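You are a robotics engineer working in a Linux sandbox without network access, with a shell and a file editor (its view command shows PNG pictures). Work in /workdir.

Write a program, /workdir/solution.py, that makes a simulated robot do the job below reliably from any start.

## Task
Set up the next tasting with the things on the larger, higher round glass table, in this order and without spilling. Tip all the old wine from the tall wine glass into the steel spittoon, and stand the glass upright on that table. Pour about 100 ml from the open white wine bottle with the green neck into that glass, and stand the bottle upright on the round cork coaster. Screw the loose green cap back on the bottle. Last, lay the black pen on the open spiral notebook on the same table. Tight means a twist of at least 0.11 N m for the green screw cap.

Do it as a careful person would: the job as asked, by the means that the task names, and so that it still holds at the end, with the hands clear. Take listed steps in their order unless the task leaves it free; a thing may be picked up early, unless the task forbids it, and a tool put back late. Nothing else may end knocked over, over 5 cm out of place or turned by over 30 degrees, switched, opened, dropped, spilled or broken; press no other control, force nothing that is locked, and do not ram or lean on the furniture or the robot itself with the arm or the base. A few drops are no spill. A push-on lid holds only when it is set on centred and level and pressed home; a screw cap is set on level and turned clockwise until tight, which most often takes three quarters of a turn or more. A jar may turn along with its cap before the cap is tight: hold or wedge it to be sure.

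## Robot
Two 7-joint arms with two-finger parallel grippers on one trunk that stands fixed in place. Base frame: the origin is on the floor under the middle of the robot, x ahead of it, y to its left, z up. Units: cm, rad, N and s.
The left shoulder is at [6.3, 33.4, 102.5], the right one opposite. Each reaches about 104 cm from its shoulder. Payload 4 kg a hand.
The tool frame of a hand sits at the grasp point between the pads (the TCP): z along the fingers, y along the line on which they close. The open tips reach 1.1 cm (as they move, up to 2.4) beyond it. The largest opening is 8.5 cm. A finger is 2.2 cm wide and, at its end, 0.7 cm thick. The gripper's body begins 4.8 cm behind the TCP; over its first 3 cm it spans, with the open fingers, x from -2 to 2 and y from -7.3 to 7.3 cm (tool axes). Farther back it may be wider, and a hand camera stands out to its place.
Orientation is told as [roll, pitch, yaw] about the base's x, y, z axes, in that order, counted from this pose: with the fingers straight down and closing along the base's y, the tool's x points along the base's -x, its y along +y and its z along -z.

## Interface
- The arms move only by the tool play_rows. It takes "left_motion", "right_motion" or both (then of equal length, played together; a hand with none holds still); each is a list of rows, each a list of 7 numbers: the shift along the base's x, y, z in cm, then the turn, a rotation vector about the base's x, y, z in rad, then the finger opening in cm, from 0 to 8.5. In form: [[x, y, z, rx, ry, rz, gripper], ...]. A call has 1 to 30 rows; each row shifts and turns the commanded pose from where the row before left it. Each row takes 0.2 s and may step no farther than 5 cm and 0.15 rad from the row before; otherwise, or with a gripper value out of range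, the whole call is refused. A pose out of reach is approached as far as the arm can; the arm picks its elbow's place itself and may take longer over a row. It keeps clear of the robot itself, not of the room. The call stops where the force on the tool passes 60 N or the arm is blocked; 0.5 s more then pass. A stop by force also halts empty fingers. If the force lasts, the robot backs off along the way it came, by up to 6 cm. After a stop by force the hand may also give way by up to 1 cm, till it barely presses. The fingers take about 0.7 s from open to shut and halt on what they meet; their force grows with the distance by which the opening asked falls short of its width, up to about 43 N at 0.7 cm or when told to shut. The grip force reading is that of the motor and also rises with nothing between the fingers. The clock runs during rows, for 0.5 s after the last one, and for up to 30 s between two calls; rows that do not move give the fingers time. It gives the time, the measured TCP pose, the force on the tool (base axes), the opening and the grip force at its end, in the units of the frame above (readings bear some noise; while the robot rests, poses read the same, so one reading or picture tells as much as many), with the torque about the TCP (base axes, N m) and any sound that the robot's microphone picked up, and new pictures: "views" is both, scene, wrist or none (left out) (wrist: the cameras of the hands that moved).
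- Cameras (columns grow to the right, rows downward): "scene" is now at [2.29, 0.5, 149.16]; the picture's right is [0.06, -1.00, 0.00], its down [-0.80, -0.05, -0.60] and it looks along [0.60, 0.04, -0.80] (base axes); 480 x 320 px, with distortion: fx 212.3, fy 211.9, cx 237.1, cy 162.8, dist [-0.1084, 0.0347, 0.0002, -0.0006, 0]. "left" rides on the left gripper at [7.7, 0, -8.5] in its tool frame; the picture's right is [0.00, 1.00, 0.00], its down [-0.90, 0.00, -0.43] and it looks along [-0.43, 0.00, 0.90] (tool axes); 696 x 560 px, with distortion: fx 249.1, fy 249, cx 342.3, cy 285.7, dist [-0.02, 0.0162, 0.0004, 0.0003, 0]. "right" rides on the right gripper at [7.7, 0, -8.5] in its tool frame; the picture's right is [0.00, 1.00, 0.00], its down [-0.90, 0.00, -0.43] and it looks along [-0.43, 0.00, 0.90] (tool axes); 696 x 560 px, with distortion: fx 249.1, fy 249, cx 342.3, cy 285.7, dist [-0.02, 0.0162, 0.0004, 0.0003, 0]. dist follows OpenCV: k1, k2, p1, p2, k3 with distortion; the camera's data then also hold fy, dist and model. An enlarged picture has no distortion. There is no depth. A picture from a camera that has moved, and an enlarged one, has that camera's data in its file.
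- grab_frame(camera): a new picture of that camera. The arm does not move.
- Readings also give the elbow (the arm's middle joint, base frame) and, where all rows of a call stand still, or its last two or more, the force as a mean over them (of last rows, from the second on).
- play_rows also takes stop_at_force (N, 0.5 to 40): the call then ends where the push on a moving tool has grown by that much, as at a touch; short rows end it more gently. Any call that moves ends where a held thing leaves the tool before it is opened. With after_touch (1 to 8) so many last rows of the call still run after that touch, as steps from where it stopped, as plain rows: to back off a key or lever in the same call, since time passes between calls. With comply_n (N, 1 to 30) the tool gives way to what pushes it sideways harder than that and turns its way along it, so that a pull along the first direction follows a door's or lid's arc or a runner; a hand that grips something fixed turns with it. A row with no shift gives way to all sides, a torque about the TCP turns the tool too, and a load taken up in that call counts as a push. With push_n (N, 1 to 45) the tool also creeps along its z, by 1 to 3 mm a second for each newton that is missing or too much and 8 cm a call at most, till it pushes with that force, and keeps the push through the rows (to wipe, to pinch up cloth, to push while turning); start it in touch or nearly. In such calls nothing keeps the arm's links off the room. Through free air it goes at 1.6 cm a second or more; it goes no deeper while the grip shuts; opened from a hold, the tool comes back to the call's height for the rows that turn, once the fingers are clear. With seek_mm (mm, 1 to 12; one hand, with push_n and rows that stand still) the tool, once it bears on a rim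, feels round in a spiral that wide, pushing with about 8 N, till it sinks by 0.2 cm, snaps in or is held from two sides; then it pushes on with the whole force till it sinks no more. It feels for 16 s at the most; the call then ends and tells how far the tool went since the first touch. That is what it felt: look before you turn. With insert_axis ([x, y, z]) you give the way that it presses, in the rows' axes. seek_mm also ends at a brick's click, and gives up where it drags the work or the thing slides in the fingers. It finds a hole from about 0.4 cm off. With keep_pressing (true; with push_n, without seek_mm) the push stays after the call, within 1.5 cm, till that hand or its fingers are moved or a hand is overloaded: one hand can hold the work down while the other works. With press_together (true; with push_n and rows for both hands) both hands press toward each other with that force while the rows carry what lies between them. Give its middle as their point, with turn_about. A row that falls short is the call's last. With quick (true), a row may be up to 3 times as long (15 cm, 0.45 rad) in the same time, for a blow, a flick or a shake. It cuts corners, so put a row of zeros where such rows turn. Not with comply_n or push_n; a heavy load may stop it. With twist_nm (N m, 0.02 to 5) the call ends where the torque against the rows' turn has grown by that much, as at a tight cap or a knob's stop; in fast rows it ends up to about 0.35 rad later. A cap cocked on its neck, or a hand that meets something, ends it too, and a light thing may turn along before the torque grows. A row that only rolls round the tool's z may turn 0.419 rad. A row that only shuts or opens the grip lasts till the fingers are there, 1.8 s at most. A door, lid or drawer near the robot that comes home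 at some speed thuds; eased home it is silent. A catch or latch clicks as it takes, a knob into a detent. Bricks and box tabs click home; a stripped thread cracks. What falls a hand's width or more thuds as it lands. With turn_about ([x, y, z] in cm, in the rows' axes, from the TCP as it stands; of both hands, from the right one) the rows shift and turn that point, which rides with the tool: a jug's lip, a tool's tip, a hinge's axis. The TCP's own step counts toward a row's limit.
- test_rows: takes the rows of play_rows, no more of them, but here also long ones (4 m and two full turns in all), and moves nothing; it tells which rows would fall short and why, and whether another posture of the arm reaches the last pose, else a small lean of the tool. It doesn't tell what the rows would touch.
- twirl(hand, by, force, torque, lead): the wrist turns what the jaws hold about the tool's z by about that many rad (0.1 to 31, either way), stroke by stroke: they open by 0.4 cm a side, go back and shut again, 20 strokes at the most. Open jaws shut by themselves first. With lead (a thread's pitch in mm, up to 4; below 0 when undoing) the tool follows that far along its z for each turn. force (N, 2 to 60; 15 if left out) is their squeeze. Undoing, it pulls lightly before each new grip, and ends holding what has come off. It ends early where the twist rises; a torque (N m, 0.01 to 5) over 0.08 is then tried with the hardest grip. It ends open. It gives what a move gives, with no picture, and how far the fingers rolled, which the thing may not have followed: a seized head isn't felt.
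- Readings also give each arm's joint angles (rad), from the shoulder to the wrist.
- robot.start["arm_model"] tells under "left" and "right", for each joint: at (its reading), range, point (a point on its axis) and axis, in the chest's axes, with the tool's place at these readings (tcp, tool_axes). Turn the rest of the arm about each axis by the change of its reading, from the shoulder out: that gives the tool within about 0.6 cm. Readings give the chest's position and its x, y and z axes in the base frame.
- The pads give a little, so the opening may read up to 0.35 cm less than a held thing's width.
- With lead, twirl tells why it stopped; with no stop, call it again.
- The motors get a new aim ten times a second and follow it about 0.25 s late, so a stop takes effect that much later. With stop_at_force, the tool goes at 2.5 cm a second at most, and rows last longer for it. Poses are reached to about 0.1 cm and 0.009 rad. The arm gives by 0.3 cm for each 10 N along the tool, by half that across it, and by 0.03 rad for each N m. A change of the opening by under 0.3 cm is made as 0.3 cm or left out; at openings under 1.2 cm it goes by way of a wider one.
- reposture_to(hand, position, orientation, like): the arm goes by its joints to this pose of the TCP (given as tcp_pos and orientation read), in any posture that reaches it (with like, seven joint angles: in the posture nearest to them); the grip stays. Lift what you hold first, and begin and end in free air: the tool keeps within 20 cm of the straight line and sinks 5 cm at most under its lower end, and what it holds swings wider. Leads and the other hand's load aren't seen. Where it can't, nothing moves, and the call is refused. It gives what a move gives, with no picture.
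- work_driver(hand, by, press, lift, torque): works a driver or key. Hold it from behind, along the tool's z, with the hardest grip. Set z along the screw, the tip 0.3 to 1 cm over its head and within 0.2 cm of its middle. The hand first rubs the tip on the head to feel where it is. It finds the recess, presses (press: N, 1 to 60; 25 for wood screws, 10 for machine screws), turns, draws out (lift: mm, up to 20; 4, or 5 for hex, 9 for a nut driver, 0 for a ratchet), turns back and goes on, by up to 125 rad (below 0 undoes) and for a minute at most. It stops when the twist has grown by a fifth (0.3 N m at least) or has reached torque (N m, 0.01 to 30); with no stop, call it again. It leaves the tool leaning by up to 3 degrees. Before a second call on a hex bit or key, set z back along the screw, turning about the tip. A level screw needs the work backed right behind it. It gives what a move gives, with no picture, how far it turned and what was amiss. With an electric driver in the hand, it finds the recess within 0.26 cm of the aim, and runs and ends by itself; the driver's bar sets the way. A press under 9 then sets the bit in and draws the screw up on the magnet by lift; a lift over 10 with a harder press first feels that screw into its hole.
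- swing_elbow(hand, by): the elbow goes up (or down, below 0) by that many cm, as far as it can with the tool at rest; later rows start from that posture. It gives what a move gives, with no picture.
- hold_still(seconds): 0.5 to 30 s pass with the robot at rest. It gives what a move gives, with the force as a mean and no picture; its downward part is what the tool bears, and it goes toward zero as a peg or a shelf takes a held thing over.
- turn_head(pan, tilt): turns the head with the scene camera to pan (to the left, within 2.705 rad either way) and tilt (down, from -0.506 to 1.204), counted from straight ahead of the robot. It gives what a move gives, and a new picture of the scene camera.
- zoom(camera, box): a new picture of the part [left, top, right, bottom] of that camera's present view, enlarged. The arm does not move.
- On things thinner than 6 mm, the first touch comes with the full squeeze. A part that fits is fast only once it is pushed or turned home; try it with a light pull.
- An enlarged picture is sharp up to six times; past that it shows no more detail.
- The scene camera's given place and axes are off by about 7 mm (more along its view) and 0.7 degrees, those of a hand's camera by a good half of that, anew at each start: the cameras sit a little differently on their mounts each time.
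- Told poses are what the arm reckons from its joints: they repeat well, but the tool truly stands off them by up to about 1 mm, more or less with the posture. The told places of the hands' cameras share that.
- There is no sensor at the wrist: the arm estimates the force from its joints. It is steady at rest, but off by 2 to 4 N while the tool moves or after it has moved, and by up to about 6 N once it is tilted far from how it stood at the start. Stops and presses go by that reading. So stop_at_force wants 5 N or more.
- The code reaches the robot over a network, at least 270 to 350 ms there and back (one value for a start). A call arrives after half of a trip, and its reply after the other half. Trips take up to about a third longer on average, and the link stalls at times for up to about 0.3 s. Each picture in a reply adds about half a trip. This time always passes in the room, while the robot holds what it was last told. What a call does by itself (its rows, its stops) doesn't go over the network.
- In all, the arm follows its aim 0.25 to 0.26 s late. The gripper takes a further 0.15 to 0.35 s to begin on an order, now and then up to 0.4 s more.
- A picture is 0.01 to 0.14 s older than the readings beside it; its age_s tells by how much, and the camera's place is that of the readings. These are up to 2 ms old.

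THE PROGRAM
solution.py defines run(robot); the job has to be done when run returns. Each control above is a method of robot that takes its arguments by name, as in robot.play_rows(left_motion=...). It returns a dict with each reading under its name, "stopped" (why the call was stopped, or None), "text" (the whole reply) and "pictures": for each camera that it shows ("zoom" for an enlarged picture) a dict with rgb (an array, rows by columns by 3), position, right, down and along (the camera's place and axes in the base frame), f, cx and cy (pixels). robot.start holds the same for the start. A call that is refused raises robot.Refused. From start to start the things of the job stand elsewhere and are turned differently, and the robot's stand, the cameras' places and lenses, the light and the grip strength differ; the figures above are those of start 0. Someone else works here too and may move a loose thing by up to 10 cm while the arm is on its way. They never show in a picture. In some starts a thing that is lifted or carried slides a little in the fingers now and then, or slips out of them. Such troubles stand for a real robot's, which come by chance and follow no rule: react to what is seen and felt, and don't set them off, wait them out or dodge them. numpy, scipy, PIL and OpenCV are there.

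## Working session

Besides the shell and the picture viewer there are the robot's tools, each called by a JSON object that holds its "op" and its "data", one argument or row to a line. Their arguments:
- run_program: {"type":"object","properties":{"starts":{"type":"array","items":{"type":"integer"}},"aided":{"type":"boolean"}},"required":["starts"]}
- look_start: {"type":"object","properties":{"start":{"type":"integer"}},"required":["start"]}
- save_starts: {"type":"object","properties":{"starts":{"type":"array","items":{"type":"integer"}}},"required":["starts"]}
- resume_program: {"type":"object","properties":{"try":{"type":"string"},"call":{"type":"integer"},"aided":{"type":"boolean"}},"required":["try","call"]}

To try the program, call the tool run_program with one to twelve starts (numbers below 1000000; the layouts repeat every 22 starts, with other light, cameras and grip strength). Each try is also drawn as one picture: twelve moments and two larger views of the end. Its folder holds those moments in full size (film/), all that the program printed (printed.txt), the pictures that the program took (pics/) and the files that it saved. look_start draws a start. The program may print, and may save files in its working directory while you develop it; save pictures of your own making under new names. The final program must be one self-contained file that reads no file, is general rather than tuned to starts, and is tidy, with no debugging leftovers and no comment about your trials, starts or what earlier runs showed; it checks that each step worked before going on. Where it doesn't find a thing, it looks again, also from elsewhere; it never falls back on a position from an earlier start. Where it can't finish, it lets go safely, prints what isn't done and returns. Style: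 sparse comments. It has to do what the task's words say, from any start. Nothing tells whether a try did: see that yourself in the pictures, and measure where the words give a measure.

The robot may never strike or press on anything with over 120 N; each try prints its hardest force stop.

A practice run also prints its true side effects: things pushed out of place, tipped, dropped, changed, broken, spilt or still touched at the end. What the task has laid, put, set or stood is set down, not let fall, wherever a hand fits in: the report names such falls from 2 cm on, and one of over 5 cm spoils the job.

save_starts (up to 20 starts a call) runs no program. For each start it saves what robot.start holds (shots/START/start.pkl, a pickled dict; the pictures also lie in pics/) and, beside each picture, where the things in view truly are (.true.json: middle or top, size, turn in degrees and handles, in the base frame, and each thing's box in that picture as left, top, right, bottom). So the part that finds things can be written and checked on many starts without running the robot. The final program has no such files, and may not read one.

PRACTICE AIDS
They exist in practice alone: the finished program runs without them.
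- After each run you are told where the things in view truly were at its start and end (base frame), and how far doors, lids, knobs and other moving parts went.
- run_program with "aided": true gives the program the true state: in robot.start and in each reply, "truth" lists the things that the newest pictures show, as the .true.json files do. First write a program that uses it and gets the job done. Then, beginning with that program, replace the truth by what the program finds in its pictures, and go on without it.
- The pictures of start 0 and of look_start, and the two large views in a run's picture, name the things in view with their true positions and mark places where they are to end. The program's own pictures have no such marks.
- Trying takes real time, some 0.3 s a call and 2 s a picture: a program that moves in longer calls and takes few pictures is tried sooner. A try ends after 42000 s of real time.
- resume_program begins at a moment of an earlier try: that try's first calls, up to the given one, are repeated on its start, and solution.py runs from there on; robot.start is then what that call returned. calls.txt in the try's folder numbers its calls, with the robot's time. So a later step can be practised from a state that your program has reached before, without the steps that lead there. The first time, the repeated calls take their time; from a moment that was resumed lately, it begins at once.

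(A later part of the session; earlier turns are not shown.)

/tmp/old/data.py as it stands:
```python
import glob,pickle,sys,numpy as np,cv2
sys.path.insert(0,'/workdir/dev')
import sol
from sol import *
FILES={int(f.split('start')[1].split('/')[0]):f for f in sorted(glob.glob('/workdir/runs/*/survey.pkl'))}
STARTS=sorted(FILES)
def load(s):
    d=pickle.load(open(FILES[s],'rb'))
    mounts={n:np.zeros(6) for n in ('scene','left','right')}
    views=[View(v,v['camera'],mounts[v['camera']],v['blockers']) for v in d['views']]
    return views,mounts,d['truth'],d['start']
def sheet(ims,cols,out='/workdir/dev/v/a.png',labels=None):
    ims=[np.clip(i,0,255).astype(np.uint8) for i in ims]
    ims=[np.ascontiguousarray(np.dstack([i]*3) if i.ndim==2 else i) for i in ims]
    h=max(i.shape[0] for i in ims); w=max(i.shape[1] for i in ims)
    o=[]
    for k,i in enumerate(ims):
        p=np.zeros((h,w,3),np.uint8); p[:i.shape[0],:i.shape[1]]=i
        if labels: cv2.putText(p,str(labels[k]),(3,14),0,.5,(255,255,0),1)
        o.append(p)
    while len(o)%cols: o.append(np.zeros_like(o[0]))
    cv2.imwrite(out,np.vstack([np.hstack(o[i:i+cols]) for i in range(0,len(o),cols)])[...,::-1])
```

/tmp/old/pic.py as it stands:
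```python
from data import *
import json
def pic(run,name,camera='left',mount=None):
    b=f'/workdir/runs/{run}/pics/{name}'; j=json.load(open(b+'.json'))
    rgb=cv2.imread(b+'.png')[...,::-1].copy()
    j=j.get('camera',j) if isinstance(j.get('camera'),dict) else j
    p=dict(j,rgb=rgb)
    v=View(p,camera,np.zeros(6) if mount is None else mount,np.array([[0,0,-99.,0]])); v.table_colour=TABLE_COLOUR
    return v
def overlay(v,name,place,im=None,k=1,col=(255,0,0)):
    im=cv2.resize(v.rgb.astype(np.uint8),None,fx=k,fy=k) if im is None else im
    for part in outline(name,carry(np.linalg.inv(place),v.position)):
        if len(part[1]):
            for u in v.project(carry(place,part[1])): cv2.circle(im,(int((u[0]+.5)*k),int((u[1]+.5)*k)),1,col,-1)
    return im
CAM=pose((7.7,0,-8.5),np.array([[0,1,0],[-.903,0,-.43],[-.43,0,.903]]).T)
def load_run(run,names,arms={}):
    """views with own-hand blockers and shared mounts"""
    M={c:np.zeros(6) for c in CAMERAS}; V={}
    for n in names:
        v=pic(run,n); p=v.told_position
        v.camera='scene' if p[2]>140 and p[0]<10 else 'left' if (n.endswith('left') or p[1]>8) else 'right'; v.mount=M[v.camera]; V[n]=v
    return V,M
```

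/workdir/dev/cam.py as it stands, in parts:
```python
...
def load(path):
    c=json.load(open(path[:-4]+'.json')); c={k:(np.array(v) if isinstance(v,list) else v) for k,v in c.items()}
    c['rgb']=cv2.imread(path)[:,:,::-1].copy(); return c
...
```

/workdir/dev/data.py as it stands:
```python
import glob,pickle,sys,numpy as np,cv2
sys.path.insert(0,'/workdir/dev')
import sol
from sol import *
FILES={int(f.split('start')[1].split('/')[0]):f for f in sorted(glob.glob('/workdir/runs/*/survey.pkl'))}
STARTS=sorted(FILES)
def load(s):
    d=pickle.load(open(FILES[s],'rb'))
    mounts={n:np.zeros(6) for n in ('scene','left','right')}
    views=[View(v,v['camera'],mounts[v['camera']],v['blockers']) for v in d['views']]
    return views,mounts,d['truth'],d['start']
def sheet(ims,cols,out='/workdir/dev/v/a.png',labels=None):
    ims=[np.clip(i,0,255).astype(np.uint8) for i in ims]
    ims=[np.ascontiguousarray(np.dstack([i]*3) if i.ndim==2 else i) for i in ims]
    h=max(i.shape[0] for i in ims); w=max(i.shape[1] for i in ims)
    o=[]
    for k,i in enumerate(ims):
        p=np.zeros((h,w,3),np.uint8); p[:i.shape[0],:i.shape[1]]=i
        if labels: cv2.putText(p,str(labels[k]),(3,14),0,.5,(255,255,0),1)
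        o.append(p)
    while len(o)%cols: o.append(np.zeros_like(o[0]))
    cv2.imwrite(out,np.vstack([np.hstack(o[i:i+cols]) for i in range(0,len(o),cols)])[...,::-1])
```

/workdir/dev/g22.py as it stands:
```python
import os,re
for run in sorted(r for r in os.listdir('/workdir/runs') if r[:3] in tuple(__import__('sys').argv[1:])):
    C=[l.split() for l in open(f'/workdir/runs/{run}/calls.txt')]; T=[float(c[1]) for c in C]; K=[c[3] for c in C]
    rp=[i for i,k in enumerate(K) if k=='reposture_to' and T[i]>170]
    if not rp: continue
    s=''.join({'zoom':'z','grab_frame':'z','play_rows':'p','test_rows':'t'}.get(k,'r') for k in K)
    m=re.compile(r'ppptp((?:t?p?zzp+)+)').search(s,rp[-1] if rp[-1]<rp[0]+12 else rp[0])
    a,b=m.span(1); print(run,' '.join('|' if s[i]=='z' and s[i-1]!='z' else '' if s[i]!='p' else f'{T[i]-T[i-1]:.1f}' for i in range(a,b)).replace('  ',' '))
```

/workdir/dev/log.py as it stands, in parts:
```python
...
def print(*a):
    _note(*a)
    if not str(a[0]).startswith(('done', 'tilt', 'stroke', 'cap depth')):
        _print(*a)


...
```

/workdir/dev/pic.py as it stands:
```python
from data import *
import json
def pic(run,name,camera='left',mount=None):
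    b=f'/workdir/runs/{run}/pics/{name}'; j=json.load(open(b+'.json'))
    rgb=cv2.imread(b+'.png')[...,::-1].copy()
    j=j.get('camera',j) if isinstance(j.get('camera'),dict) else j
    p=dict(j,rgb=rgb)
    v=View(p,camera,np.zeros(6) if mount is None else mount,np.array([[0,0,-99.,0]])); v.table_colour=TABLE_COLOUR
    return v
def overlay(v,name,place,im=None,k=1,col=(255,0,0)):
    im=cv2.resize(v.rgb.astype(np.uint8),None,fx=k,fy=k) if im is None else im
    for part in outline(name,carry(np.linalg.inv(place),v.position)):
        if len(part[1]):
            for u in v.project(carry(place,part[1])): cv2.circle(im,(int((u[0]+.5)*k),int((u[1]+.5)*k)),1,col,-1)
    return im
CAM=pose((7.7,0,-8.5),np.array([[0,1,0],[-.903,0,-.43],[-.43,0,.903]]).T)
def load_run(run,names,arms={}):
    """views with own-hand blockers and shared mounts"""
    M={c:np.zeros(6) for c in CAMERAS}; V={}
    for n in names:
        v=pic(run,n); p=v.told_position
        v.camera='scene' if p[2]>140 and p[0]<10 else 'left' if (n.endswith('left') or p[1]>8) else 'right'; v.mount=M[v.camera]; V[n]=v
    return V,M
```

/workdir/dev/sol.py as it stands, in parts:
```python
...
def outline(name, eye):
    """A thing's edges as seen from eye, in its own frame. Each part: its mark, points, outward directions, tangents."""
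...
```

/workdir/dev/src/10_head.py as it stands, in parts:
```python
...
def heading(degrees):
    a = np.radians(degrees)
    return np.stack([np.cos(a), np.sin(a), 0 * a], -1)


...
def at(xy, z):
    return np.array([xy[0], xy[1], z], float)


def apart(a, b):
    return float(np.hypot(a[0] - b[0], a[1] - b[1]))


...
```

{"op": "run_program", "data": {
  "starts": [157,176,178,180,181,182]
}}

```text
start 157: the program ran to its end; ended at 404 s after 277 calls; force stops 0; side effects: none; picture: runs/033_start157/film.png
truly, at the start (base frame, cm): wine glass middle [48.5, -6.9, 77.4], turned 74.0 degrees; steel spittoon middle [64.8, -4.3, 77.1], turned -89.0 degrees; high glass table top [65.0, 5.0, 66.0], turned -90.0 degrees; white wine bottle middle [57.0, 12.4, 81.7], turned 5.0 degrees; coaster middle [46.0, 5.0, 66.3], turned -90.0 degrees; black ballpoint pen middle [62.4, -0.8, 66.6], turned 91.0 degrees; open spiral notebook middle [78.5, 18.0, 66.6], turned 172.0 degrees
truly, at the end (base frame, cm): wine glass middle [49.6, -11.1, 77.4], turned 70.0 degrees; steel spittoon middle [64.7, -4.0, 76.4], turned -93.0 degrees; white wine bottle middle [45.9, 4.9, 82.3], turned -37.0 degrees; coaster middle [46.1, 4.9, 66.3], turned -92.0 degrees; black ballpoint pen middle [78.7, 17.2, 67.4], turned 160.0 degrees; open spiral notebook middle [78.5, 18.0, 66.6], turned 172.0 degrees; green screw cap middle [45.9, 4.9, 97.4], turned -83.0 degrees
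truly, parts that move: open spiral notebook cover turns from 180 (shut) to 0 (open) degrees: -0 at the start, -0 to -0 on the way, -0 at the end; black leather lounge chair turns from 0 (shut) to 360 (open) degrees: -0 at the start, -0 to -0 on the way, -0 at the end
The tasting is set up, with about 103 ml in the glass.

start 176: the program ran to its end; ended at 371 s after 230 calls; force stops 0; side effects: none; picture: runs/033_start176/film.png
truly, at the start (base frame, cm): wine glass middle [57.0, -22.0, 77.4], turned -90.0 degrees; steel spittoon middle [65.0, -14.0, 76.4], turned -90.0 degrees; high glass table top [65.0, -5.0, 66.0], turned -90.0 degrees; white wine bottle middle [52.7, 7.4, 81.7], turned 166.0 degrees; coaster middle [54.8, -5.5, 66.3], turned -167.0 degrees; black ballpoint pen middle [74.8, -19.7, 66.6], turned 1.0 degrees; open spiral notebook middle [82.9, 3.2, 66.6], turned -63.0 degrees
truly, at the end (base frame, cm): wine glass middle [48.7, -18.8, 77.4], turned -87.0 degrees; steel spittoon middle [65.0, -14.0, 76.4], turned -90.0 degrees; high glass table top [65.0, -5.0, 66.0], turned -90.0 degrees; white wine bottle middle [55.1, -5.5, 82.3], turned 137.0 degrees; coaster middle [54.9, -5.4, 66.3], turned -168.0 degrees; black ballpoint pen middle [81.6, 5.5, 67.5], turned -53.0 degrees; open spiral notebook middle [82.9, 3.2, 66.6], turned -63.0 degrees; green screw cap middle [55.1, -5.5, 97.4], turned -70.0 degrees; mineral water bottle middle [59.1, 47.2, 71.6], turned -92.0 degrees
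truly, parts that move: open spiral notebook cover turns from 180 (shut) to 0 (open) degrees: 0 at the start, 0 to 0 on the way, 0 at the end; black leather lounge chair turns from 0 (shut) to 360 (open) degrees: -0 at the start, -0 to -0 on the way, -0 at the end
The tasting is set up, with about 91 ml in the glass.

start 178: the program ran to its end; ended at 412 s after 275 calls; force stops 0; side effects: none; picture: runs/033_start178/film.png
truly, at the start (base frame, cm): wine glass middle [57.0, -12.0, 77.4], turned -90.0 degrees; steel spittoon middle [65.0, -4.0, 76.4], turned -90.0 degrees; high glass table top [65.0, 5.0, 66.0], turned -90.0 degrees; white wine bottle middle [54.9, 18.0, 81.7], turned -104.0 degrees; coaster middle [53.2, 1.9, 66.3], turned -176.0 degrees; black ballpoint pen middle [69.0, 2.1, 66.6], turned 85.0 degrees; open spiral notebook middle [82.5, 14.9, 66.6], turned 110.0 degrees
truly, at the end (base frame, cm): wine glass middle [48.6, -8.9, 77.4], turned -86.0 degrees; steel spittoon middle [64.7, -3.9, 76.4], turned -92.0 degrees; white wine bottle middle [53.2, 2.1, 82.3], turned -142.0 degrees; coaster middle [53.4, 1.9, 66.3], turned -178.0 degrees; black ballpoint pen middle [83.6, 13.8, 67.4], turned 118.0 degrees; open spiral notebook middle [82.5, 14.9, 66.6], turned 110.0 degrees; green screw cap middle [53.2, 2.1, 97.4], turned -68.0 degrees
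truly, parts that move: open spiral notebook cover turns from 180 (shut) to 0 (open) degrees: 0 at the start, 0 to 0 on the way, 0 at the end; black leather lounge chair turns from 0 (shut) to 360 (open) degrees: -0 at the start, -0 to -0 on the way, -0 at the end
The tasting is set up, with about 99 ml in the glass.

start 180: the program ran to its end; ended at 377 s after 225 calls; force stops 0; side effects: none; picture: runs/033_start180/film.png
truly, at the start (base frame, cm): wine glass middle [45.8, -4.8, 77.4], turned 157.0 degrees; steel spittoon middle [60.0, 1.0, 76.4], turned -90.0 degrees; high glass table top [60.0, 10.0, 66.0], turned -90.0 degrees; white wine bottle middle [50.0, 24.8, 81.7], turned -156.0 degrees; coaster middle [45.0, 10.3, 66.3], turned -127.0 degrees; black ballpoint pen middle [59.0, -9.6, 66.6], turned -44.0 degrees; open spiral notebook middle [79.4, 17.0, 66.6], turned 95.0 degrees
truly, at the end (base frame, cm): wine glass middle [42.1, -2.2, 77.4], turned 163.0 degrees; steel spittoon middle [60.0, 1.0, 76.4], turned -90.0 degrees; white wine bottle middle [45.1, 10.5, 82.3], turned 180.0 degrees; coaster middle [45.1, 10.3, 66.3], turned -128.0 degrees; black ballpoint pen middle [80.4, 16.6, 67.5], turned -96.0 degrees; open spiral notebook middle [79.4, 17.0, 66.6], turned 95.0 degrees; green screw cap middle [45.1, 10.5, 97.4], turned -44.0 degrees
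truly, parts that move: open spiral notebook cover turns from 180 (shut) to 0 (open) degrees: 0 at the start, 0 to 0 on the way, 0 at the end; black leather lounge chair turns from 0 (shut) to 360 (open) degrees: -0 at the start, -0 to -0 on the way, -0 at the end
The tasting is set up, with about 93 ml in the glass.

start 181: the program ran to its end; ended at 382 s after 226 calls; force stops 0; side effects: none; picture: runs/033_start181/film.png
truly, at the start (base frame, cm): wine glass middle [47.0, -17.0, 77.4], turned -90.0 degrees; steel spittoon middle [55.0, -9.0, 76.4], turned -90.0 degrees; high glass table top [55.0, 0.0, 66.0], turned -90.0 degrees; white wine bottle middle [42.0, 15.0, 81.7], turned -90.0 degrees; coaster middle [36.0, 0.0, 66.3], turned -90.0 degrees; black ballpoint pen middle [64.3, -17.0, 66.6], turned 0.0 degrees; open spiral notebook middle [73.6, 10.2, 66.6], turned 117.0 degrees
truly, at the end (base frame, cm): wine glass middle [37.4, -12.3, 77.4], turned -76.0 degrees; steel spittoon middle [55.0, -9.0, 76.4], turned -90.0 degrees; high glass table top [55.0, 0.0, 66.0], turned -90.0 degrees; white wine bottle middle [36.2, 0.1, 82.3], turned -149.0 degrees; coaster middle [36.1, 0.0, 66.3], turned -92.0 degrees; black ballpoint pen middle [72.7, 12.1, 67.5], turned -54.0 degrees; open spiral notebook middle [73.6, 10.2, 66.6], turned 117.0 degrees; green screw cap middle [36.2, 0.1, 97.4], turned -75.0 degrees
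truly, parts that move: open spiral notebook cover turns from 180 (shut) to 0 (open) degrees: -0 at the start, -0 to -0 on the way, -0 at the end; black leather lounge chair turns from 0 (shut) to 360 (open) degrees: -0 at the start, -0 to -0 on the way, -0 at the end
The tasting is set up, with about 98 ml in the glass.

start 182: the program ran to its end; ended at 395 s after 232 calls; force stops 0; side effects: none; picture: runs/033_start182/film.png
truly, at the start (base frame, cm): wine glass middle [50.7, -18.4, 77.4], turned 144.0 degrees; steel spittoon middle [65.0, -14.0, 76.4], turned -90.0 degrees; high glass table top [65.0, -5.0, 66.0], turned -90.0 degrees; white wine bottle middle [52.6, 8.4, 81.7], turned 125.0 degrees; coaster middle [51.8, -4.6, 66.3], turned -167.0 degrees; black ballpoint pen middle [73.5, -22.4, 66.5], turned 129.0 degrees; open spiral notebook middle [83.6, 5.2, 66.6], turned 117.0 degrees
truly, at the end (base frame, cm): wine glass middle [47.2, -17.1, 77.4], turned 157.0 degrees; steel spittoon middle [65.0, -14.0, 76.4], turned -90.0 degrees; high glass table top [65.0, -5.0, 66.0], turned -90.0 degrees; white wine bottle middle [51.9, -4.5, 82.3], turned 96.0 degrees; coaster middle [51.9, -4.6, 66.3], turned -168.0 degrees; black ballpoint pen middle [87.3, 4.6, 67.4], turned 130.0 degrees; open spiral notebook middle [83.6, 5.2, 66.6], turned 117.0 degrees; green screw cap middle [51.9, -4.5, 97.4], turned -68.0 degrees; mineral water bottle middle [59.1, 47.2, 71.6], turned -92.0 degrees
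truly, parts that move: open spiral notebook cover turns from 180 (shut) to 0 (open) degrees: -0 at the start, -0 to -0 on the way, 0 at the end; black leather lounge chair turns from 0 (shut) to 360 (open) degrees: -0 at the start, -0 to -0 on the way, -0 at the end
The tasting is set up, with about 106 ml in the glass.
```

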